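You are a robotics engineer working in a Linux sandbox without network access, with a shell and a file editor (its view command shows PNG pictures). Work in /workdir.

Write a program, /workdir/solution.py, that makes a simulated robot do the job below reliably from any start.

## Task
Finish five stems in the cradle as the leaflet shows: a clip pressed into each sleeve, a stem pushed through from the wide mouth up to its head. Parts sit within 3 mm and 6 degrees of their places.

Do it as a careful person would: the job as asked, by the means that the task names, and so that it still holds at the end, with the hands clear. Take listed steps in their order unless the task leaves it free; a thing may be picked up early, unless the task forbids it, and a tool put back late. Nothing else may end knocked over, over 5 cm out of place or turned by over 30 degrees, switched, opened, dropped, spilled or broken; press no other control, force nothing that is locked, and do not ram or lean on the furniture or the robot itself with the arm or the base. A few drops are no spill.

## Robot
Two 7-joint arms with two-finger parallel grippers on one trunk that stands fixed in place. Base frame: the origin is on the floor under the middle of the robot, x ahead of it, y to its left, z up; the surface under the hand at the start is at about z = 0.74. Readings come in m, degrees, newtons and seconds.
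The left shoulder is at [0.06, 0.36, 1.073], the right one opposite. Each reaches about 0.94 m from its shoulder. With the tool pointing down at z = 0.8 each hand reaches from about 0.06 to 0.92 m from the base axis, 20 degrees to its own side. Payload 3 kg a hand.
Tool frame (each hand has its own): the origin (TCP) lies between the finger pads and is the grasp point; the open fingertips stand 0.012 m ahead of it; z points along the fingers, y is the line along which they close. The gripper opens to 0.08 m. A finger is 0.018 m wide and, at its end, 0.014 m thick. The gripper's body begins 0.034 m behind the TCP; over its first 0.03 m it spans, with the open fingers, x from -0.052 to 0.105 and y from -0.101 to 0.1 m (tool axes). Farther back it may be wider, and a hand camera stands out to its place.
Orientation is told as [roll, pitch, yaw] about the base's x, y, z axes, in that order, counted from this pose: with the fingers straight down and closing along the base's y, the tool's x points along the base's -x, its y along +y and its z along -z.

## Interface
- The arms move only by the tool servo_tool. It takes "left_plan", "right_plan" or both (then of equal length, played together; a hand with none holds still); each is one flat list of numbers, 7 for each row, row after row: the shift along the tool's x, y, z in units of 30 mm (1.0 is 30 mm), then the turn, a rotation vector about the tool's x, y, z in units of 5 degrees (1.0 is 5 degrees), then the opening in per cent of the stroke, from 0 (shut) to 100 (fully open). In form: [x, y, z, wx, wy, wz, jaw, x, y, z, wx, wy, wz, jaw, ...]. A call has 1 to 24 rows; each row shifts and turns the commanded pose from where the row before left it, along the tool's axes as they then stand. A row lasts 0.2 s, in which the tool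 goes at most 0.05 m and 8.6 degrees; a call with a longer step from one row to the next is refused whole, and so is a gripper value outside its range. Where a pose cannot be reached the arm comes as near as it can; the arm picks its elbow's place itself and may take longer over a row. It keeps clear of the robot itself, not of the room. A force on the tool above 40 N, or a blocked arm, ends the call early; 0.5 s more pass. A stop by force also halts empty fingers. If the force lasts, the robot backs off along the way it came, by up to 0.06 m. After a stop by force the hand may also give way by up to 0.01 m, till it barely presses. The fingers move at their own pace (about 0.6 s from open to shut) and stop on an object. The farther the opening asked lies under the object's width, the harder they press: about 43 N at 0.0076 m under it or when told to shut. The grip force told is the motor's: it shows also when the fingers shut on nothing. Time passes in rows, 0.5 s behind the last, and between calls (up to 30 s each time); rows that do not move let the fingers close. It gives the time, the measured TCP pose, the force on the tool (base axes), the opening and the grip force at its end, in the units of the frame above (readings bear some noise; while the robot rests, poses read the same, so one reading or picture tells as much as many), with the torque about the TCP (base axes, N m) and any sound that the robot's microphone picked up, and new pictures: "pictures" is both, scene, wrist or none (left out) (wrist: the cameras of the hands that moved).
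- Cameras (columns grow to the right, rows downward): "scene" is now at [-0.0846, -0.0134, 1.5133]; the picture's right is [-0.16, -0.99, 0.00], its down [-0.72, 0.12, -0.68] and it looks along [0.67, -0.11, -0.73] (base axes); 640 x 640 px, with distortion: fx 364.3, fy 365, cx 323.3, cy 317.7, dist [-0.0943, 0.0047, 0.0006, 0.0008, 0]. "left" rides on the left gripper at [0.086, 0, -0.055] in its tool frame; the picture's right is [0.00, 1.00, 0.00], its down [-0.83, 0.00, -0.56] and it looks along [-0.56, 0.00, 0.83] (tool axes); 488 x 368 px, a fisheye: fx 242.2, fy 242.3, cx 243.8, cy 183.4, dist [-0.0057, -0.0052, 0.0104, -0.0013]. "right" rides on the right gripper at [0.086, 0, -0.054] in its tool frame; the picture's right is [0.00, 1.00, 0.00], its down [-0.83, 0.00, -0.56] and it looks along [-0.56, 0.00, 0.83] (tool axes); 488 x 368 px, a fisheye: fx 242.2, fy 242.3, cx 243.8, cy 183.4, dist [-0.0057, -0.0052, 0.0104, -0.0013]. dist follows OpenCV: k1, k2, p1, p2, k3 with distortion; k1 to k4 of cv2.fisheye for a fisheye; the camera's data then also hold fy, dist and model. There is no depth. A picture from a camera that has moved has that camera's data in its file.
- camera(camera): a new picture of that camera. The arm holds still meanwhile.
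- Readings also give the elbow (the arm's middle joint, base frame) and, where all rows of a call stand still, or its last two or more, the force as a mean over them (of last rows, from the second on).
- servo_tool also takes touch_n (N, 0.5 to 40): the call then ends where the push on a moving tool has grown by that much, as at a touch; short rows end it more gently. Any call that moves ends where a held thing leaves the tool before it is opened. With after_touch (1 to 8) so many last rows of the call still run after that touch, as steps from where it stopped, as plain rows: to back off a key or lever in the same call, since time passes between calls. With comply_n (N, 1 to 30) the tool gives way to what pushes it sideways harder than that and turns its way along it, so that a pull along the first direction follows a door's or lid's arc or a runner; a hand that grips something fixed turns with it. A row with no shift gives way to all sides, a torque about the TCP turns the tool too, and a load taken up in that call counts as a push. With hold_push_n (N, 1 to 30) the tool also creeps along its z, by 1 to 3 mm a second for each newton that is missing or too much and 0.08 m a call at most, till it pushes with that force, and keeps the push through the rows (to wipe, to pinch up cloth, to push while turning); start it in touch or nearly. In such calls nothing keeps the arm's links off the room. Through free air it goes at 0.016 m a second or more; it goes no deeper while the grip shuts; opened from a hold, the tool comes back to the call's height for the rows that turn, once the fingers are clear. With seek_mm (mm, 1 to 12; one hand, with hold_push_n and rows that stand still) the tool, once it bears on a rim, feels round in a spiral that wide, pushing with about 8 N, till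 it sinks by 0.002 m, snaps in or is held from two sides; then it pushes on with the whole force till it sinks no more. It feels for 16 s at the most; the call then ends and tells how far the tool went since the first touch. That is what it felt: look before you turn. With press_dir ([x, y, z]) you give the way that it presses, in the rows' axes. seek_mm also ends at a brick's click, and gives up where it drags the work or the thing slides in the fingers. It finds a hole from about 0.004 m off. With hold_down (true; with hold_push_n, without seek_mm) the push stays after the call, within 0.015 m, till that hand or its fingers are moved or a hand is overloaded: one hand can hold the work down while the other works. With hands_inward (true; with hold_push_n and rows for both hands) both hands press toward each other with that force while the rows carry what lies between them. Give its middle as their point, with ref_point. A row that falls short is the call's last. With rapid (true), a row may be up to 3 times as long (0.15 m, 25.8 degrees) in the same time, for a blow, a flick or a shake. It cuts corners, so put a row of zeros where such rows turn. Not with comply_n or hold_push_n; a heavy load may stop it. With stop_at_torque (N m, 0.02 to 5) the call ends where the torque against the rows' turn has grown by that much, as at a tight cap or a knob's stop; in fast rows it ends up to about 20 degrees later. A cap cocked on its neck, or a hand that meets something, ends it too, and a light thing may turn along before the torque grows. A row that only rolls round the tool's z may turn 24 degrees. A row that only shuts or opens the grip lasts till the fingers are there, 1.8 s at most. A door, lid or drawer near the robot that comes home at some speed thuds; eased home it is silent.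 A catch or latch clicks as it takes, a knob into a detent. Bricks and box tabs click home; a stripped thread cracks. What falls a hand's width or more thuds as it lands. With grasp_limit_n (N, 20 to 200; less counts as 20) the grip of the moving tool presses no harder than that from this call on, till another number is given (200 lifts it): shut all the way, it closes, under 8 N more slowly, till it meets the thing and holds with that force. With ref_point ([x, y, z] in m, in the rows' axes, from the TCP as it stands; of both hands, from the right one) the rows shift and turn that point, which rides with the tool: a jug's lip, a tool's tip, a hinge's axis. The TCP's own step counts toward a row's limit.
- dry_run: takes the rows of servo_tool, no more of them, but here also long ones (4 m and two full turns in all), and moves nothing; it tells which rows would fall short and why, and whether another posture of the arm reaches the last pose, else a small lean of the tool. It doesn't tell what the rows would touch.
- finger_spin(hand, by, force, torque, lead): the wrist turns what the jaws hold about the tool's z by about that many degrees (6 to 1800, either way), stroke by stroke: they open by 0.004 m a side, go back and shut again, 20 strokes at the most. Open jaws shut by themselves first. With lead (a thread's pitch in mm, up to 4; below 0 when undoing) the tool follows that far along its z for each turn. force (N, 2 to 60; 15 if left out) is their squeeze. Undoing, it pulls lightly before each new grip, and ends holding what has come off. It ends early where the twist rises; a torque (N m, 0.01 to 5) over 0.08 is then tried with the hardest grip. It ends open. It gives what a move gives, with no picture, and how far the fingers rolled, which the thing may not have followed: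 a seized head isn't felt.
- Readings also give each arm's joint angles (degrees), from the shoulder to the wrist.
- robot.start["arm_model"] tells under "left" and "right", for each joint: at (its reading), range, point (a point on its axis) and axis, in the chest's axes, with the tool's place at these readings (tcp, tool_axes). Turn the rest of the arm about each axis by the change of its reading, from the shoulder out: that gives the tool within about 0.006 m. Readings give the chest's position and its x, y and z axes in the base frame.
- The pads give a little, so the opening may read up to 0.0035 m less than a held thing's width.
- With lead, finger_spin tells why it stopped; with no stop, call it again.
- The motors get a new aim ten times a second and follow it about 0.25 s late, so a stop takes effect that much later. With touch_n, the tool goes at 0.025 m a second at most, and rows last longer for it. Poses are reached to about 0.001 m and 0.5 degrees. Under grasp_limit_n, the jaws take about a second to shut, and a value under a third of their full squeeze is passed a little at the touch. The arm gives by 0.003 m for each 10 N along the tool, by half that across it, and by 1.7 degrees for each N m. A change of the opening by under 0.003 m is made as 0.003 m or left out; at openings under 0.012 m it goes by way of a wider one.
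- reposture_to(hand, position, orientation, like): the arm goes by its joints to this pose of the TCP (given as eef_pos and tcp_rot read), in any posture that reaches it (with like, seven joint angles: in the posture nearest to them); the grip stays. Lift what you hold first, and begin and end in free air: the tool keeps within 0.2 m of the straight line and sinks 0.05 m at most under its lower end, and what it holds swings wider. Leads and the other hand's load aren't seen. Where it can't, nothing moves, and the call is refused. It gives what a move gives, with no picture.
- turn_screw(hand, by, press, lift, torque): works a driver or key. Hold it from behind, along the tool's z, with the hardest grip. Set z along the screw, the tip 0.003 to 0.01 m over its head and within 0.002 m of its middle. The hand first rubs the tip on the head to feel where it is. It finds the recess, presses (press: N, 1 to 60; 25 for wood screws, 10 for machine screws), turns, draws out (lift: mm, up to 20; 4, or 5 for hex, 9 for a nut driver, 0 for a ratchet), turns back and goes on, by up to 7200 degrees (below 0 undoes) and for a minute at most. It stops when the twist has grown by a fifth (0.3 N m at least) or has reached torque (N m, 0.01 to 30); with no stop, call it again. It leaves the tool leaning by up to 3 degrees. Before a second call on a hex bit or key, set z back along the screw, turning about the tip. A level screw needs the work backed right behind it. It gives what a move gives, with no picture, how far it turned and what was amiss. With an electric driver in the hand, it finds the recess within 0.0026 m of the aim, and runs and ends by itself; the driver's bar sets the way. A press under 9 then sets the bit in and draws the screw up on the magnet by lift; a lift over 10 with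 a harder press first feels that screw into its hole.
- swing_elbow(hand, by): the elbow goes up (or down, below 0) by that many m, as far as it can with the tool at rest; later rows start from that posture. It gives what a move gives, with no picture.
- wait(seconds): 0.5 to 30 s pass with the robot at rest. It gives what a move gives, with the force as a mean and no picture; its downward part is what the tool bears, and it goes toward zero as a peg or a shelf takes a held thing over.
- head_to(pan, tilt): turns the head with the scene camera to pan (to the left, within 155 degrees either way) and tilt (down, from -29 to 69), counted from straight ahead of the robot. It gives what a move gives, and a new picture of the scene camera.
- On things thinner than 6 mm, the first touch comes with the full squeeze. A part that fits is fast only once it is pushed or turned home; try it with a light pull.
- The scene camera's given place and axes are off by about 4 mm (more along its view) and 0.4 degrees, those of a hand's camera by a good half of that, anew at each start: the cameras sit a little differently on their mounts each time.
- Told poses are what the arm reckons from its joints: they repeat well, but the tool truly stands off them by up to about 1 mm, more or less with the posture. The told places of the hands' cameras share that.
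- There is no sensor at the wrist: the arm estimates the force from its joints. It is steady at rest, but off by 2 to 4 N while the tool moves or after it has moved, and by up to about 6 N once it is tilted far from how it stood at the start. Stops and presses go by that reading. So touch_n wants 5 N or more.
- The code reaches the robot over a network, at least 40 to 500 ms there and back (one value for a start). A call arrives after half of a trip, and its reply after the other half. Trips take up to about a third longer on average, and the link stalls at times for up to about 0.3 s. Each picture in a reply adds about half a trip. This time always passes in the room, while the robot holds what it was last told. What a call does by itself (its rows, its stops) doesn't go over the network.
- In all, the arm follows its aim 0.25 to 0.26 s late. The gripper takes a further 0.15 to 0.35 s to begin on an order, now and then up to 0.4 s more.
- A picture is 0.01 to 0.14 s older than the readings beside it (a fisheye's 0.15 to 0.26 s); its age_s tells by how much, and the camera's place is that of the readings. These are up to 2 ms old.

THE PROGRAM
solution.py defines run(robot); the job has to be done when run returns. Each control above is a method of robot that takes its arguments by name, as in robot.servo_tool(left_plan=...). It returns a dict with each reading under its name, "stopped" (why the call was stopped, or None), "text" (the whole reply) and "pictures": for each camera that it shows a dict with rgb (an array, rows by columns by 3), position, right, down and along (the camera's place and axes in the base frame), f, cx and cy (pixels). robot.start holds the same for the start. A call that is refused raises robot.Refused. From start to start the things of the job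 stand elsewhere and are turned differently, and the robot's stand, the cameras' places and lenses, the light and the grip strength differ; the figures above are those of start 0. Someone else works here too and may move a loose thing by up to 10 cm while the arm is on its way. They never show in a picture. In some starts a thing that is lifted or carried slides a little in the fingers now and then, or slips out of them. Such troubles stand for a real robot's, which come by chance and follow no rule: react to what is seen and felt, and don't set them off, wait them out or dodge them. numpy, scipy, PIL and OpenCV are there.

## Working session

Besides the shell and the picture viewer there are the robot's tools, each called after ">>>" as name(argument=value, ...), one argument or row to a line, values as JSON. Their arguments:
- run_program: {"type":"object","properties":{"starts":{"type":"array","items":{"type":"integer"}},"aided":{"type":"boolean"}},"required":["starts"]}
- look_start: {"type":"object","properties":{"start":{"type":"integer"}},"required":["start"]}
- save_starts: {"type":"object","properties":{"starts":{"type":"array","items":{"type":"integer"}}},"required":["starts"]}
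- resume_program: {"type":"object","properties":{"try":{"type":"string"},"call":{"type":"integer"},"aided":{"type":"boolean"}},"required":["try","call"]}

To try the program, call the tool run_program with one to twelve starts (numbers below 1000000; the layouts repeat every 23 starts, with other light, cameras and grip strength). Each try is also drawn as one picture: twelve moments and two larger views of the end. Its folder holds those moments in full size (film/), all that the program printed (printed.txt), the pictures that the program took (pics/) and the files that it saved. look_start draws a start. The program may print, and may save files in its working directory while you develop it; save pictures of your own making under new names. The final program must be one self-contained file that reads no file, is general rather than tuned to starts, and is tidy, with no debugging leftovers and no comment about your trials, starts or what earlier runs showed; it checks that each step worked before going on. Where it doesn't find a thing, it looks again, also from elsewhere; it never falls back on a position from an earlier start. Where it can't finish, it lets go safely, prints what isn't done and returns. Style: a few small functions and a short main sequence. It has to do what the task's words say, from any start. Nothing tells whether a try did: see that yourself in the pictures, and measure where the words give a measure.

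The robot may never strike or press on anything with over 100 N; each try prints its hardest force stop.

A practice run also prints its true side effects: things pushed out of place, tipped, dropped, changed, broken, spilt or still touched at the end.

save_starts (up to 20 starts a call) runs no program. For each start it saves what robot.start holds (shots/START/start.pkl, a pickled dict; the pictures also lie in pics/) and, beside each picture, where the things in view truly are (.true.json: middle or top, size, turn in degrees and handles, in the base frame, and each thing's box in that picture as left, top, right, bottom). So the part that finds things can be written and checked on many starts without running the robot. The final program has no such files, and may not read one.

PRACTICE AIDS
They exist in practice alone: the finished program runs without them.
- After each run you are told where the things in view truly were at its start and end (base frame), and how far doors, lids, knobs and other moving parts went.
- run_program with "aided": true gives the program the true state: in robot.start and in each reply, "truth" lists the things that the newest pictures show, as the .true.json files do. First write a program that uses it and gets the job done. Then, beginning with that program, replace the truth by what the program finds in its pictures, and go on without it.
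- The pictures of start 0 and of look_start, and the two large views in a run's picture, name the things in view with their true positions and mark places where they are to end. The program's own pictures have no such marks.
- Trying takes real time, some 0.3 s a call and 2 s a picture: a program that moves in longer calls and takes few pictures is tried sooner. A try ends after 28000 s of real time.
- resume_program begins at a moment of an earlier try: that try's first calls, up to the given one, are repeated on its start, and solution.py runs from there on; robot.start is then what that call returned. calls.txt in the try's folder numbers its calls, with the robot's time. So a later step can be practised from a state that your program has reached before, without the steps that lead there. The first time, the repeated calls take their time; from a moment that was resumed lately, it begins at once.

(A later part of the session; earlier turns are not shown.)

```bash
cd /workdir; cat src/d_arms.py src/e_plan.py
```

```text
# ---------------------------------------------------------------- the arms

class Hand:
    """One arm. Rows are relative, so the commanded pose (aim, angles) is kept here."""

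    def __init__(self, robot, name):
        self.robot, self.name = robot, name
        self.side = 1 if name == 'left' else -1
        self.shoulder = 1000 * np.add(robot.start['chest position'], robot.start['arm_model'][name]['point'][0])
        self.snaps = 0
        self.read(robot.start)
        self.sync()
        self.jaw = self.gap
        place, axes = camera_pose(robot.start['pictures'][name])
        self.camera_place, self.camera_axes = self.axes.T @ (place - self.p), axes @ self.axes

    def read(self, reply):
        self.p = np.array(reply[self.name + '_eef_pos']) * 1000
        self.axes = turn('xyz', reply[self.name + '_tcp_rot']) @ FINGERS_DOWN
        self.gap = reply[self.name + '_finger_gap'] * 1000
        self.swivel, self.twist = reply[self.name + '_joint angles'][2::4]
        self.snaps += reply['text'].count('snap') - reply['text'].count('pop')

    def sync(self):
        self.aim, self.angles = self.p, angles_of(self.axes, bearing(self.p - self.shoulder) + self.side * self.twist)

    def reach(self, p, angles):
        """How a pose strains the arm (infinitely, if it is too far or the wrist cannot turn so), and the yaw as the wrist counts it."""
        along = attitude(angles)[..., 2]
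        to_wrist = p - 207 * along - self.shoulder
        span = np.hypot((to_wrist * along).sum(axis=-1), np.linalg.norm(np.cross(to_wrist, along), axis=-1) - 88)
        twist = wrap(self.side * (bearing(to_wrist) - np.asarray(angles)[..., 0]) - 45) + 45
        possible = (span > 330) & (span < 714.5) & (np.abs(twist - 45) < 140)
        return np.where(possible, (np.maximum(span - 706, 0) / 6) ** 2, np.inf), bearing(to_wrist) - self.side * twist

    def rows(self, way, step, swing):
        """Servo rows through a list of (place, angles), from the commanded pose on."""
        rows, p, angles = [], self.aim, self.angles
        for goal, goal_angles in way:
            count = int(np.ceil(max(np.linalg.norm(goal - p) / step, np.linalg.norm(goal_angles - angles) / swing, 1)))
            for next_p, next_angles in zip(np.linspace(p, goal, count + 1)[1:], np.linspace(angles, goal_angles, count + 1)[1:]):
                axes = attitude(angles)
                spin = Rotation.from_matrix(axes.T @ attitude(next_angles)).as_rotvec(degrees=True)
                rows.append(np.r_[axes.T @ (next_p - p) / 30, spin / 5, np.clip(self.jaw / 0.8, 0, 100)])
                p, angles = next_p, next_angles
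        return rows

    def follow(self, way, jaw=None, step=45, swing=8, rest=0, **options):
        """Moves through the poses; False if the move was stopped."""
        self.jaw = self.jaw if jaw is None else jaw
        rows = self.rows(way + way[-1:] * rest, step, swing)
        for first in range(0, len(rows), 24):
            reply = self.robot.servo_tool(**{self.name + '_plan': np.ravel(rows[first:first + 24]).tolist()}, **options)
            self.read(reply)
            if 'left the tool' in reply['text']:
                self.read(self.robot.wait(seconds=1))
            if reply['stopped'] or 'out of reach' in reply['text']:
                self.sync()
                return False
        self.aim, self.angles = way[-1]
        return True

    def go(self, p, angles=None, **options):
        return self.follow([(p, self.angles if angles is None else angles)], **options)

    def rise(self, by, **options):
        return self.go(self.aim + by * UP, **options)

    def grip(self, jaw, **options):
        return self.go(self.aim, jaw=jaw, **options)

    def settle(self, p, within):
        """Moves to p nearby, and corrects the aim till the hand is measured to stand there."""
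        if np.linalg.norm(p - self.p) > 2:
            self.go(p, rest=1)
        for _ in range(4):
            if (np.abs(p - self.p) < within).all() or not self.go(self.aim + 0.7 * (p - self.p), rest=1):
                break

    def lower(self, p):
        """Lowers the hand to p; False if it touched something on the way."""
        self.settle(np.r_[p[:2], self.p[2]], 0.9)
        for height, within in ((p[2] + 9, 1.5), (p[2], 0.4)):
            if not any(self.p[2] < height + 1 or self.rise(height - self.p[2], touch_n=6) for _ in range(2)):
                return self.p[2] < p[2] + 2
            self.settle(np.r_[p[:2], min(height, self.p[2] + 2)], [0.7, 0.7, within])
        return True

    def press(self, snaps):
        """Presses down with a growing force till there are more snaps than this, and eases off without pulling."""
        start, aim, down = self.p, self.aim, 0.15 * heading(bearing(self.shoulder - self.p)) - UP
        for depth in (5, 3, 3, 3, 3):
            if self.snaps <= snaps:
                self.go(self.aim + depth * down + (start - self.p) * [0.6, 0.6, 0], step=1.7)
        self.go(aim + self.p - start - 0.5 * UP, step=3, rest=1)
        return self.snaps > snaps

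    def wound_up(self):
        return abs(self.swivel) > 55 and not self.holds()

    def unwind(self):
        """Brings the elbow back on top; the hand has to be in free air."""
        like = [-self.side * bearing(self.p - self.shoulder), 0, 0, 120, 0, 60, self.twist]
        orientation = Rotation.from_matrix(self.axes @ FINGERS_DOWN).as_euler('xyz', degrees=True)
        with contextlib.suppress(self.robot.Refused):
            self.read(self.robot.reposture_to(hand=self.name, position=list(self.p / 1000), orientation=list(orientation), like=like))
        self.sync()

    def let_go(self):
        self.grip(min(self.gap + 13, 80))
        self.rise(20, step=10)

    def holds(self):
        return self.jaw == 0 and self.gap > 3

    def look(self):
        self.go(self.aim, rest=1)
        return View(self.robot.camera(camera=self.name)['pictures'][self.name], self, self.p)


# ---------------------------------------------------------------- planning

def hand_model():
    """Points on the underside of the shut hand, and how far each moves with the opening."""
    across = np.linspace(-1, 1, 15)
    fingers = np.vstack([grid(xs, across * outer, [z]) for xs, outer, z in (
        ((-8.7, 0, 8.7), 14, 12), ((-8.7, 8.7), 14, 4), ((-8.7, 8.7), 15, -6), ((-8.7, 8.7), 28, -20))])
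    body = np.vstack([grid((-21, 0, 21), np.linspace(-100, 100, 23), [-33.5]), grid((-32, 32), across * 100, [-70]),
                      grid((-52, -36), (-16, 0, 16), (-39, -77)), grid((74, 90, 107), (-20, -7, 7, 20), (-46, -79)),
                      grid((-50, 50), (-30, 0, 30), (-105, -200))])
    spread = np.r_[np.resize(across / 2, len(fingers)), np.zeros(len(body))]
    return np.vstack([fingers, body]), np.outer(spread, [0, 1, 0])


HAND_POINTS, HAND_SPREAD = hand_model()


def hand_points(p, angles, opening):
    return p[..., None, :] + (HAND_POINTS + np.multiply.outer(opening, HAND_SPREAD)) @ np.swapaxes(attitude(angles), -1, -2)


def grasp_table(middle, angles, opening, cost, lies=0, square=False, depth=None):
    """Hand poses in a part's frame, with `middle` at a depth between the pads, or else at their lowest edge.

    `lies` is the hand's yaw to the part once the jaws have turned it; a square grasp holds it by its ends.
    """
    if depth is None:
        between = np.array([0, 0, 12]) + np.outer(np.sign(angles[:, 1]), [-8.7, 0, 0])
        middle = middle + np.outer(np.abs(np.sin(np.radians(angles[:, 2]))) * (opening / 2 + 14), UP)
    else:
        between = np.outer(depth, [0, 0, 1])
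    table = np.recarray(len(angles), [('tcp', float, 3), ('angles', float, 3), ('opening', float), ('cost', float),
                                      ('lies', float), ('square', bool)])
    table.tcp = middle - np.einsum('nij,nj->ni', attitude(angles), between)
    table.angles, table.opening, table.cost, table.lies, table.square = angles, opening, cost, lies, square
    return table


def patch_shift(lean, depth):
    """A leaning pad touches a part in a triangle: how far behind that its lowest corner is."""
    return np.sign(lean) * np.minimum(0.67 * depth / np.tan(np.radians(2 * np.abs(lean) + 1e-6)), 2 + depth / 2.2)


def sleeve_grasps():
    """By the ends, or across the barrel; an askew sleeve turns between the jaws."""
    leans = (0, 15, 25, 35, 45, -15)
    yaw, lean, x, z = grid((90, -90), leans, (0, -3, 3), (-3, 1.5)).T
    middle = heading(yaw) * patch_shift(lean, 8 - z)[:, None] + np.c_[x, 0 * x, z]
    ends = grasp_table(middle, np.c_[yaw, lean, 0 * yaw], 80.0, abs(lean - 27) / 20 + abs(x) / 2 + (z + 3) / 3,
                       yaw, (lean > 20) & (x == 0))
    lies, askew, lean, x = grid((0, 180), range(-45, 46, 15), leans, (-23, 28)).T
    middle = heading(lies + askew) * patch_shift(lean, 7)[:, None] + np.c_[x, 0 * x, 0 * x - 4.5]
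    sides = grasp_table(middle, np.c_[lies + askew, lean, 0 * lean], 28 + 0.7 * abs(askew),
                        2 + abs(askew) / 15 + abs(lean - 20) / 20, lies)
    return np.concatenate([ends, sides]).view(np.recarray)


def clip_grasps(kind):
    """Besides the square grasps: askew ones, ones by an edge, and ones in which a finger sweeps the clip along."""
    length, width, height = 2 * SHAPES[kind][0].max(axis=0)
    yaw, lean, roll, aside, sweep = grid(np.arange(-180, 180, 7.5), (0, 10, 20, 25, 30, 35, 45, -15), (0, -4, 4),
                                         range(-2, 3), (0, -3, 3, -16, 16, -28, 28)).T
    lies = np.round(yaw / 90) * 90
    square = (abs(yaw) == 90) & (lean >= 20) & (roll == 0) & (aside == 0) & (sweep == 0)
    opening = abs(heading(yaw)) @ [width, length, 0] + 7 + 2 * np.maximum(abs(sweep) - 1, 0)
    depth = height - np.where(square, 2.9, 1.0)
    patch = (depth - abs(roll) * (opening + 28) / 115) / np.sin(np.radians(2 * abs(lean) + 1)) * 2
    overhang = np.maximum(np.where(abs(lies) == 90, width, length) - patch, 0)
    cost = (((yaw - lies) / 20) ** 2 + abs(yaw - lies) * overhang / 20 + abs(sweep) / 8 + abs(aside) / 2 + abs(roll) / 2
            + abs(lean - 22) / 30)
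    shift = patch_shift(lean, depth) + aside * np.where(lean == 0, 4.2, 2)
    middle = heading(yaw) * shift[:, None] + heading(yaw + 90) * sweep[:, None] + np.outer(height / 2 - depth, UP)
    return grasp_table(middle, np.c_[yaw, lean, roll], opening, cost, lies, square)[(roll == 0) | (abs(sweep) < 4)]


def presses():
    """Poses of the shut hand in which its lowest point is at the origin."""
    yaw, lean, roll, along = grid(range(-180, 180, 15), (0, 10, 20, 30, 40, 50, -15), range(-16, 17, 8), (-1, 0, 1)).T
    middle = heading(yaw + 90) * (14 * np.sign(roll) + 10 * along)[:, None]
    cost = abs(roll) / 6 + abs(along) + abs(lean) / 20
    return grasp_table(middle, np.c_[yaw, lean, roll], 0.0, cost)[(roll == 0) | (along == 0)]


def rakes():
    """Poses of the open hand with one fingertip edgewise at the origin, and the other one or two seats aside."""
    yaw, lean, roll, seats = grid((90, -90), (0, 15, 30, 45, -15), (0, -5, 5), (-2, -1, 1, 2)).T
    table = grasp_table(np.zeros(3), np.c_[yaw, lean, roll], abs(seats) * SEAT_PITCH - 14, abs(lean) / 15 + abs(roll) / 2, depth=12 + 0 * yaw)
    aside = attitude(table.angles)[..., 1] * seats[:, None] * SEAT_PITCH / 2
    table.tcp += aside + attitude(table.angles)[..., 0] * 8.7 * np.sign(lean)[:, None]
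    return table[aside[:, 2] > -0.1]


def tip_grasps(kind, lean, shift):
    """A clip that is taken by its ends at one lean and let go at the other falls on its next face."""
    yaw = np.array([90.0] if 'side' in kind else [90.0, -90.0])
    middle = heading(yaw) * shift + (0.6 + SHAPES[kind][0][:, 2].min()) * UP
    return grasp_table(middle, np.c_[yaw, 0 * yaw + lean, 0 * yaw], 19.0, 0, yaw)


def roll_grasps(side):
    """A sleeve that is taken by its ends at one lean and let go at the other rolls on, its pocket rising from this side."""
    yaw, middle = grid((90, -90), (22.5, 12.5)).T
    table = grasp_table(np.zeros(3), np.c_[yaw, middle + 22.5 * side * np.sign(yaw), 0 * yaw], 80.0, 0, yaw, depth=7.8 + 0 * yaw)
    table.tcp += attitude(table.angles) @ [3, 0, 0]
    return table


def head_grasps(rolled):
    """Grasps of a stem's head. Rolled towards the robot, the arm reaches farther."""
    lean, roll, depth = grid((-26, -20, -14, -7, 0), range(0, -19, -2), (6.5, 8, 9.5)).T
    cost = abs(roll) / 8 + abs(lean + 17) / 20 + abs(depth - 7) / 3
    return grasp_table(np.array([1.5, 0, 0]), np.c_[0 * lean, lean, roll * rolled], 17.0, cost, depth=depth)


def carrying_grasps():
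    """Upright grasps of a stem, by choice of its head."""
    along, yaw, depth = grid((6, 45, 65, 85, 105, 125, 145), (0, 180), (9.5, 11)).T
    cost = (along > 6) * (2.5 + abs(along - 85) / 30) + yaw / 90 + (depth - 9.5)
    return grasp_table(np.outer(along, [1, 0, 0]), np.c_[yaw, 0 * yaw, 0 * yaw], np.where(along > 6, 12.0, 18.0), cost, depth=depth)


def combs():
    """Poses of the open hand astride a stem's shaft, just behind the tip's hinge."""
    yaw, lean = grid((0, 180), range(-20, 41, 10)).T
    return grasp_table(np.array([180, 0, 0]), np.c_[yaw, lean, 0 * yaw], 26.0, abs(lean) / 20, depth=5 + 0 * yaw)


def pushes():
    """Poses of the shut hand in which a fingertip's corner stands behind a stem's head, beside the cord."""
    yaw, lean = grid((90, 100, 110), (25, 35, 40, 45, 50)).T
    table = grasp_table(np.array([0, 1.5, 0]), np.c_[yaw, lean, 0 * yaw], 0.0, abs(lean - 40) / 15 + (yaw - 90) / 20, depth=12 + 0 * yaw)
    table.tcp -= attitude(table.angles) @ [8.7, -14, 0]
    return table


def wipes():
    """Poses of the shut, leaning hand in which the fingertips' lowest edge lies along x, through the origin."""
    yaw, lean, along = grid((90, -90), (25, 35, 45), (-6, 0)).T
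    return grasp_table(np.outer(along, [1, 0, 0]), np.c_[yaw, lean, 0 * yaw], 0.0, abs(lean - 35) / 15 - along / 4)


def nudges():
    """Poses of the half open hand in which the lowest corner of a pad is at the origin and faces along x."""
    yaw, lean, roll = grid((90, -90), (25, 35), range(-20, 21, 5)).T
    table = grasp_table(3 * heading(yaw), np.c_[yaw, lean, roll], 26.0, abs(roll) / 5, depth=12 + 0 * yaw)
    table.tcp += attitude(table.angles) @ [8.7, 0, 0] - attitude(table.angles)[..., 1] * 13 * np.sign(yaw)[:, None]
    return table


GRASPS = {kind: clip_grasps(kind) if 'clip' in kind else sleeve_grasps() for kind in SHAPES if kind[:4] in ('clip', 'slee')}
PRESSES, RAKES, PUSHES, WIPES, COMBS, NUDGES = presses(), rakes(), pushes(), wipes(), combs(), nudges()
STEM_CARRIES, STEM_GRASPS, STEM_HOLDS = carrying_grasps(), head_grasps(False), head_grasps(True)


def pose_on(part, grasp):
    return part.at(grasp.tcp), grasp.angles + [part.yaw, 0, 0]


@dataclass(eq=False)
class Move:
    """A way to bring a part to a goal: the hand, its grasp, and its poses at both ends."""
    cost: float
    hand: Hand
    grasp: np.record
    part: Thing
    goal: Thing
    start: tuple
    end: tuple
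    slides: bool = False

    def carried(self, point):
        """Where a point on the part's x axis is now, if the part has not slid since the jaws centred it."""
        in_tool = (self.part.at(point) - self.start[0]) @ attitude(self.start[1]) * [1, 0, 1]
        return self.hand.p + self.hand.axes @ in_tool


def cost_of(move):
    return move.cost


class Room:
    """The free space above the table. After failures, doubt makes the choice among grasps vary."""

    def __init__(self, heights, doubt=0):
        self.doubt = doubt
        margins = (1, 2, 4, 7, 12)
        grown = [maximum_filter(heights, 2 * margin + 1) for margin in margins]
        self.maps = [tops + (margin - 1) / 2 * (tops > TABLE + 20) for tops, margin in zip(grown, margins)]

    def leeway(self, points):
        """How many of the five ever wider margins round each set of points are free."""
        cells = cell_of(points)
        return sum((heights[cells] < points[..., 2]).all(axis=-1) for heights in self.maps)

    def cost(self, hand, p, angles, opening):
        """What the hand risks in each of the poses: infinite if it is blocked or out of reach."""
        cost = hand.reach(p, angles)[0]
        near = np.flatnonzero(cost < np.inf)
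        for some in np.array_split(near, len(near) // 1000 + 1) * (len(near) > 0):
            leeway = self.leeway(hand_points(p[some], angles[some], np.broadcast_to(opening, len(p))[some]))
            cost[some] += np.array([np.inf, 6, 3, 1.2, 0.4, 0])[leeway]
        return cost

    def cheapest(self, hands, part, *stages):
        """The best move of a part. Each stage is a table of grasps and the place where the hand takes them up."""
        moves = []
        for hand in hands:
            cost = stages[0][0].cost + self.doubt * np.random.random(len(stages[0][0]))
            for grasps, place in stages:
                left = np.isfinite(cost)
                if left.any():
                    cost[left] += self.cost(hand, *pose_on(place, grasps[left]), grasps.opening[left])
            best = cost.argmin()
            start, end = [pose_on(place, grasps[best]) for grasps, place in (stages[0], stages[-1])]
            moves.append(Move(cost[best], hand, stages[0][0][best], part, stages[-1][1], start, end))
        return min(moves, key=cost_of)

    def straight(self, hands, part, goals):
        """The best move that finishes with a part: to a goal, the first ones rather, or else over on its next face."""
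        if part.kind == 'sleeve astray':
            return Move(np.inf, hands[0], None, part, part, None, None)
        if part.kind.startswith('sleeve on'):
            side = 1 if part.kind.endswith('left') else -1
            move = self.cheapest(hands, part, (roll_grasps(side), part), (roll_grasps(-side), part))
            return replace(move, goal=replace(part, kind='sleeve'))
        if part.kind not in ('sleeve', 'clip'):
            move = self.cheapest(hands, part, (tip_grasps(part.kind, -22, -7), part), (tip_grasps(part.kind, 47, 6), part))
            return replace(move, goal=replace(part, kind='clip on its side', yaw=move.end[1][0] - 90))
        square, shut = [GRASPS[part.kind][GRASPS[part.kind].square] for _ in range(2)]
        shut.opening = 0
        moves = [self.cheapest(hands, part, (square, part), (shut, replace(goal, p=goal.p + 5 * UP))) for goal in goals]
        moves = [replace(move, goal=goal, end=pose_on(goal, move.grasp)) for move, goal in zip(moves, goals)]
        return min(moves, key=lambda move: move.cost + goals.index(move.goal))

    def aside(self, hands, part, goals, spots):
        """The best move to a free spot from which the part can go straight on."""
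        grasps = GRASPS[part.kind]
        pick = self.cheapest(hands[:1], part, (grasps[(grasps.opening < 80) | (abs(part.dip) < 10)], part))
        moves = []
        for spot, yaw in itertools.product(spots if pick.cost < np.inf else [], range(0, 360, 30)):
            p, angles = pose_on(Thing(part.kind, spot, yaw + pick.grasp.lies - pick.grasp.angles[0]), pick.grasp)
            risk = self.cost(pick.hand, p[None], angles[None], pick.grasp.opening)[0]
            if risk < 2:
                goal = Thing(part.kind.removesuffix(' astray'), spot, yaw)
                onward = min(self.straight(hands, goal, goals).cost, 6)
                moves.append(replace(pick, cost=pick.cost + risk + onward, goal=goal, end=(p, angles)))
        return min(moves, key=cost_of, default=replace(pick, cost=np.inf))

    def drag(self, hands, part):
        """The best way to slide a clip under a fingertip to where it can be gripped."""
        top, plain = SHAPES[part.kind][0][:, 2].max() * UP, GRASPS[part.kind][GRASPS[part.kind].cost < 1.5]
        moves = []
        for length, way in grid((20, 35, 50, 75, 100), range(0, 360, 15)):
            path = part.p + np.outer(np.linspace(0, length, 13), heading(way))
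            floor = self.maps[1][cell_of(path)]
            goal = replace(part, p=np.r_[path[-1, :2], floor[-1]] + top)
            if floor[2:].max() < part.p[2] and goal.p[0] > min(part.p[0], FRONT):
                onward = self.cheapest(hands, goal, (plain, goal)).cost + length / 30 + (part.p[2] - goal.p[2]) / 4
                if onward < min([9] + [move.cost for move in moves]):
                    move = self.cheapest(hands, part, *[(PRESSES, replace(part, p=p + top)) for p in path[::4]])
                    moves.append(replace(move, cost=move.cost / 2 + onward, goal=goal, slides=True))
        return moves

    def rake(self, hands, part, cradle):
        """A fingertip's stroke for a clip that lies between two seats: towards the middle of their gap, or else out along it."""
        x, y, z = cradle.local(part.p) + SHAPES[part.kind][0][:, 2].max() * UP
        off = max(x % SEAT_PITCH - SEAT_PITCH / 2, x - 111)
        if abs(off) > 2 and abs(y) < 22:
            start, stroke = np.array([x - off + np.clip(off, -2.5, 2.5), np.clip(y, -11, 11), z]), [-np.clip(off, -5, 5), 0, 0]
        else:
            start, stroke = np.array([x - off, y, z]), [0, (52 if y > -20 else -52) - y, 0]
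        ends = [replace(cradle, p=cradle.at(p)) for p in (start, start + stroke)]
        move = self.cheapest(hands, part, *[(RAKES, end) for end in ends])
        return replace(move, goal=replace(part, p=part.p + ends[1].p - ends[0].p), slides=True)
```

```bash
cd /workdir; cat src/f_job.py src/g_steps.py
```

```text
# ---------------------------------------------------------------- moving about

CRUISE = TABLE + 62


class Unfinished(Exception):
    """A step of the job cannot be done."""


class Mishap(Exception):
    """A part was lost on the way, or would not go in."""


class Rig:
    """Both hands and the bench that they work on."""

    def __init__(self, robot):
        self.left, self.right = self.hands = [Hand(robot, 'left'), Hand(robot, 'right')]
        self.bench = Bench()

    def other(self, hand):
        return self.left if hand is self.right else self.right

    def room(self, hand):
        """The free space for a hand. The other one is in its way only while it holds something."""
        heights, other = self.bench.heights(), self.other(hand)
        if other.holds():
            paint(heights, np.vstack(hand_points(other.p + grid((-50, 50), (-50, 50), [0]), other.angles, 40)))
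        return Room(heights)

    def glide(self, hand, p, angles, **options):
        """Takes the hand up, over everything on the table and clear of the leaflet, to a pose at or above p."""
        room, way = self.room(hand), []
        if np.linalg.norm(hand.aim - hand.p) > 2.5:
            hand.sync()
        angles = np.r_[hand.reach(p, angles)[1], angles[1:]]
        count = int(max(np.linalg.norm(p - hand.aim) / 38, np.linalg.norm(angles - hand.angles) / 7.8)) + 2
        for index, pose in enumerate(np.linspace(np.r_[hand.aim, hand.angles], np.r_[p, angles], count)):
            q, turned = pose[:3], pose[3:]
            q[2] += max(CRUISE - hand_points(q, turned, hand.jaw)[:, 2].min(), 0)
            inward = q + np.outer(np.arange(0, 200, 4) * (0 < index < count - 1), heading(bearing(hand.shoulder - q)))
            way.append((inward[np.argmax(room.cost(hand, inward, np.tile(turned, (50, 1)), 80) < 1.1)], turned))
        return hand.follow(way[:1] + way, rest=1, **options)

    def park(self, hand):
        p = np.array([480.0, 540 * hand.side, 1020])
        if apart(hand.aim, p) > 50:
            twist = np.clip(hand.side * (bearing(p - hand.shoulder) - hand.angles[0]), -80, 170)
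            self.glide(hand, p, np.array([bearing(p - hand.shoulder) - hand.side * twist, 0, 0]))
        if hand.wound_up() and apart(hand.p, p) < 50:
            hand.unwind()

    def travel(self, hand, p, angles, **options):
        if not self.other(hand).holds():
            self.park(self.other(hand))
        if hand.wound_up():
            self.park(hand)
        return self.glide(hand, p, angles, **options)

    def carry(self, hand, p, angles):
        if not self.travel(hand, p, angles) or not hand.holds():
            raise Mishap

    def look_at(self, p, offsets, hands=None):
        """A picture of p, with the camera at one of the offsets from it: by choice, as far off as the first."""
        yaw, lean, index = grid(range(-180, 180, 15), range(0, 51, 10), range(len(offsets))).T
        angles, offsets = np.c_[yaw, lean, 0 * yaw], offsets[index.astype(int)]
        axes, distance = attitude(angles), np.linalg.norm(offsets, axis=1)
        askew = np.degrees(np.arccos(np.clip((axes @ [0.31, 0, -0.95] * offsets).sum(axis=1) / distance, -1, 1)))
        options = []
        for hand in hands or self.hands:
            poses = p + offsets - axes @ hand.camera_place
            cost = (abs(distance - distance[0]) / 15 + np.where(askew < 24, askew / 25, np.inf)
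                    + abs(hand.reach(poses, angles)[1] - hand.angles[0]) / 120 + apart(hand.aim, p) / 300)
            cost[askew < 24] += 2 * self.room(hand).cost(hand, poses[askew < 24], angles[askew < 24], 80)
            options.append((cost.min(), hand, poses[cost.argmin()], angles[cost.argmin()]))
        for cost, hand, pose, angles in sorted(options, key=lambda option: option[0]):
            if cost < np.inf and self.travel(hand, pose, angles, jaw=80):
                if pose[2] < hand.aim[2]:
                    hand.go(pose, touch_n=8)
                return hand.look()
        return None

    def look_down(self, p, heights, hands=None):
        return self.look_at(p, np.outer(heights, UP), hands)

    def sweep(self, shift, height):
        """Pictures of the whole work area."""
        stops = [(self.right, 625, -270), (self.right, 830, -270), (self.right, 830, -70), (self.right, 625, -70),
                 (self.left, 625, 390), (self.left, 830, 390), (self.left, 830, 170), (self.left, 625, 170)]
        views = [self.look_down(np.array([x, y, TABLE]) + shift, [height, height + 40], [hand]) for hand, x, y in stops]
        return [view for view in views if view]

    def note_all(self, views):
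        self.bench.note([part for view in views if view for part in self.bench.dark_parts(view) + self.bench.stems(view)])

    def survey(self):
        """Calibrates the hand cameras, and finds the cradle and the parts."""
        views = self.sweep(np.zeros(3), 230)
        for hand in self.hands:
            hand.camera_place += np.median([camera_offset(view)[0] for view in views if view.hand is hand], axis=0)
        views = [View(view.picture, view.hand, view.tcp) for view in views]
        cradle = spot_cradle(views) or spot_cradle(views + self.sweep(np.array([-40, 90, 0]), 280))
        if not cradle:
            raise Unfinished('the cradle was not found')
        close, front = [self.look_down(cradle.at(p), [200, 230, 260]) for p in ([0, np.mean(STRIP), 0], [-165, 50, 0])]
        self.bench.note([stem for view in views for stem in find_stems(view)])
        self.bench.furnish(fit_cradle(close, cradle), find_bar(front), views)
        self.note_all(views + [close, front])


# ---------------------------------------------------------------- sleeves and clips

def sight_perch(rig, above, sleeve):
    """Where it is in doubt whether a sleeve lies flat, the hand that saw it from above looks from a side, too."""
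    if sleeve.score > 0.58 and not rig.bench.on_uneven_ground(sleeve) and not rig.bench.doubt(sleeve):
        return sleeve
    side = rig.look_at(sleeve.p, grid((0, -40, 40), (-90, 90), (150, 180)) @ turn('z', sleeve.yaw).T, [above.hand])
    return perched(above, side, sleeve) if side else sleeve


def inspect(rig, part, hands=None):
    """Looks closely at a part, twice if it is not as expected. Gives it as it lies (None if it is gone) and the hand that saw it."""
    bench, kind = rig.bench, part.kind.split()[0]
    for attempt in range(4):
        aside = np.random.uniform(-7, 7, 3) * min(bench.doubt(part) + attempt, 2)
        view = rig.look_down(part.p + aside, [80, 95, 110, 130, 160, 200] if kind == 'clip' else [160, 190, 230], hands)
        bench.things = [thing for thing in bench.things if thing is not part]
        near = [seen for seen in (bench.dark_parts(view) if view else []) if seen.kind == kind and apart(seen.p, part.p) < 45]
        if not near:
            break
        expected, seen = part, min(near, key=lambda seen: apart(seen.p, part.p) - 30 * seen.score)
        part = read_clip(view, seen) if kind == 'clip' else read_sleeve(view, seen, bench.clipped_astray())
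        as_expected = apart(part.p, expected.p) < 12 and part.kind in (kind, expected.kind)
        if as_expected and kind == 'sleeve':
            part = sight_perch(rig, view, part)
        if part.score < 0.3 and (as_expected or kind == 'clip'):
            break
        bench.note([part])
        if as_expected:
            return part, view.hand
    rig.note_all([rig.look_down(part.p, [230, 270])])
    return None, None


def plan(rig, part, goals, hands):
    """The next move for a part: straight on if that is safe enough, else to a better place."""
    heights, doubt = rig.bench.heights(part), rig.bench.doubt(part)
    if rig.bench.in_a_gap(part):
        return Room(rig.bench.leaflet, doubt).rake(hands, part, rig.bench.cradle)
    if on_block(part):
        heights[heights == POSTS] -= 8
    room = Room(heights, doubt)
    move = room.straight(hands, part, goals)
    if move.cost < 4:
        return move
    spots = rig.bench.free_spots(part)[:60:6]
    moves = [room.aside(sorted(rig.hands, key=lambda other: other is not hand), part, goals, spots) for hand in hands]
    move = min(moves + [replace(move, cost=move.cost + 2)], key=cost_of)
    if 'clip' in part.kind and move.cost > 8 - 3 * doubt:
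        return min([replace(move, cost=move.cost + 3 * doubt)] + room.drag(hands, part), key=cost_of)
    return move


def take(rig, move):
    """Grips the part and lifts it; True if the jaws hold it."""
    hand, (p, angles) = move.hand, move.start
    if not rig.travel(hand, p, angles, jaw=move.grasp.opening) or not hand.lower(p):
        return False
    hand.grip(0, grasp_limit_n=30)
    move.start = hand.p, angles_of(hand.axes, angles[0])
    move.end[0][2] += hand.p[2] - p[2]
    hand.rise(25, step=10)
    if hand.holds():
        rig.bench.things.remove(move.part)
    return hand.holds()


def touch_down(hand, places):
    """Lowers the hand to the first of these places that it gets down to."""
    for p in places:
        if hand.lower(p):
            return True
        hand.rise(3)
    return False


def drag(rig, move):
    """Slides the part under a fingertip; where the finger catches, it is tried a little to each side."""
    hand, (p, angles), stroke = move.hand, move.start, move.end[0] - move.start[0]
    dodges = np.outer((0, -1.3, 1.3, -2.4, 2.4), unit(np.cross(UP, stroke)))
    if rig.travel(hand, p, angles, jaw=move.grasp.opening) and touch_down(hand, p + dodges):
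        hand.rise(-3, step=1.5)
        start = hand.aim
        for dodge in dodges:
            done = max((hand.p - p) @ unit(stroke) - 2, 0) * unit(stroke)
            if hand.follow([(start + dodge + way, hand.angles) for way in (done, stroke)], step=4, rest=1, touch_n=18):
                break
        else:
            move.goal = replace(move.part, p=move.part.p + (hand.p - p) * [1, 1, 0])
        rig.bench.things.remove(move.part)
        rig.bench.note([move.goal])
    hand.rise(20, step=10)


def set_down(rig, move):
    rig.carry(move.hand, *move.end)
    move.hand.lower(move.end[0])
    move.hand.let_go()
    rig.bench.note([move.goal])


def size_up(rig, part, goals):
    """The next move for a part, as the hand that is to make it sees the part; None if it is gone or cannot be moved."""
    part, seer = inspect(rig, part)
    move = part and plan(rig, part, goals, rig.hands)
    if part and move.hand is not seer and move.cost < np.inf:
        part, seer = inspect(rig, part, [move.hand])
        move = part and plan(rig, part, goals, [seer])
    return move if part and move.cost < np.inf else None


def fetch(rig, kind, goals):
    """Gets a part into a hand that can set it in one of the goals, moving it about first if need be."""
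    bench, move = rig.bench, None
    for search in range(5):
        for _ in range(9):
            if not bench.loose(kind):
                break
            part = move.goal if move and move.goal in bench.things else max(bench.loose(kind), key=bench.promise)
            move = size_up(rig, part, goals)
            if move and move.slides:
                bench.setbacks.append(move.part.p)
                drag(rig, move)
            elif not move or not take(rig, move):
                bench.setbacks.append(move.part.p if move else part.p)
            elif move.goal in goals:
                return move
            else:
                set_down(rig, move)
        rig.note_all(rig.sweep(np.array([45, 100, 0]) * (-1) ** search, 190))
    raise Unfinished(f'no {kind} could be taken')


def in_hand(view, move):
    """The held part as the picture shows it; the jaws have centred it, so it can only be off to their side."""
    held = replace(move.goal, p=move.goal.p + view.tcp - move.end[0])
    return view.fit(held, [0, 5, 0])


def seat_sleeve(rig, stations):
    """Sets a sleeve in one of these stations. Till it is seen to lie between the lips, the jaws centre it anew."""
    seats = [station.seat for station in stations]
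    move = fetch(rig, 'sleeve', seats)
    hand, station = move.hand, stations[seats.index(move.goal)]
    rig.carry(hand, *move.end)
    view = hand.look()
    p = hand.p + rig.bench.seat_in(view, station).p - in_hand(view, move).p
    for play in (1.2, 1.4, 2):
        if hand.lower(p) and not hand.holds():
            hand.grip(0)
        hand.let_go()
        station.sleeve = rig.bench.sleeve_in(hand.look(), station, play)
        if station.sleeve:
            return
        hand.grip(80)
    raise Mishap


def press_clip(rig, stations):
    """Presses a clip into the sleeve of one of these stations, till it is heard to snap in."""
    pockets = [pocket_of(station.sleeve) for station in stations]
    move = fetch(rig, 'clip', pockets)
    hand, (p, angles), station = move.hand, move.end, stations[pockets.index(move.goal)]
    rig.carry(hand, p + heading(angles[0]) * (22 - 29 * np.tan(np.radians(53 - angles[1]))), angles)
    view = hand.look()
    pocket, held, snaps = pocket_of(view.fit(station.sleeve, [3, 3, 2])), in_hand(view, move), hand.snaps
    for target in pocket.at([(0, 0, 0), (0, -1, 0), (0, 1, 0), (1.3, 0, 0), (-1.3, 0, 0)]):
        hand.settle(view.tcp + target - held.p + 3 * UP, 0.45)
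        hand.rise(-3, step=1.5)
        if hand.press(snaps):
            hand.grip(23)
        station.clip = hand.snaps > snaps
        if station.clip:
            return hand.rise(20, step=10)
        hand.grip(0)
        hand.rise(5)
    raise Mishap


def lay_down(rig, hand):
    """Lays the sleeve or clip that a hand holds on a free spot of the table."""
    spots = rig.bench.free_spots(Thing('sleeve' if hand.gap > 13 else 'clip', hand.p, 0)) + 16 * UP
    costs = rig.room(hand).cost(hand, spots, np.tile(hand.angles, (len(spots), 1)), 80)
    spot = spots[np.argmin(costs + np.arange(len(spots)) / 50)]
    if rig.travel(hand, spot, hand.angles):
        hand.lower(spot - 12 * UP)
    hand.let_go()


def steady(rig, sleeve):
    """Holds a sleeve down in its seat with the left hand's fingertip, clear of the right hand's lane."""
    hand, heights = rig.left, rig.bench.heights()
    paint(heights, sleeve.at(grid((-400, -100), (-130, 130), [400])))
    move = Room(heights).cheapest([hand], sleeve, (PRESSES, replace(sleeve, p=sleeve.at([2, 0, 19]))))
    p, angles = move.start
    if move.cost == np.inf or not rig.travel(hand, p, angles, jaw=0):
        return rig.park(hand)
    if hand.lower(p - 7 * UP):
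        hand.rise(-3.5, step=1.5)


def rub(rig, sleeve, shifts):
    """Moves a fingertip through these shifts, in the sleeve's axes, while it bears on the sleeve's clip."""
    steady(rig, sleeve)
    rig.left.follow([(rig.left.aim + sleeve.at(shift) - sleeve.p, rig.left.angles) for shift in shifts], step=1.5, rest=1)
    rig.left.rise(20, step=10)


def brush(rig, move):
    """Moves a finger slowly from the move's start to its end, so that it turns what it meets."""
    hand, (p, angles) = move.hand, move.start
    if move.cost < np.inf and rig.travel(hand, p, angles, jaw=move.grasp.opening) and hand.lower(p):
        hand.follow([(hand.aim + move.end[0] - p + rise * UP, hand.angles) for rise in (0, 7)], step=1.5)
    hand.rise(20, step=10)


def set_upright(rig, sleeve, side):
    """Turns a sleeve that has rolled over in its seat upright again: a pad pushes its pocket on top, a fingertip settles it."""
    stages = [(NUDGES, Thing('pad', sleeve.at([1.5, side * off, 3]), sleeve.yaw - side * 90)) for off in (13.5, 6)]
    brush(rig, Room(np.maximum(rig.bench.fixed, rig.bench.leaflet)).cheapest(rig.hands, sleeve, *stages))
    rub(rig, sleeve, [(0, -side * by, 0) for by in (4, -2, 0)])


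def check_sleeve(rig, station):
    """Looks at a seated sleeve; with a clip in it, it is put right where it lies. Else it may count as loose again."""
    for attempt in range(2 + 2 * station.clip):
        view = rig.look_down(station.seat.p, np.array([130, 160, 200]) + 30 * (attempt % 2))
        seen = view and rig.bench.sleeve_in(view, station, 9)
        if not seen:
            continue
        back = seen.local(rig.bench.seat_in(view, station).p)[0]
        if abs(back) < 2 + 0.3 * attempt and read_sleeve(view, seen, station.clip) is seen:
            break
        if station.clip and (side := rolled_over(view, seen)):
            set_upright(rig, seen, side)
        elif station.clip:
            rub(rig, seen, [(back + 2 * np.sign(back), 0, 0), (back, 0, 0)])
        seen = None
    station.sleeve = seen
    rig.note_all([view])


def check_sleeves(rig):
    for station in rig.bench.stations:
        if station.sleeve and not station.stem:
            check_sleeve(rig, station)


def recover(rig):
    """Lays down what a hand still holds, and looks round for what was laid down, lost or pushed aside."""
    hand = min(rig.hands, key=lambda hand: hand.p[2])
    if hand.holds():
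        lay_down(rig, hand)
    rig.note_all([rig.look_down(np.r_[hand.p[:2], TABLE], [190, 230, 270])])
    check_sleeves(rig)
```

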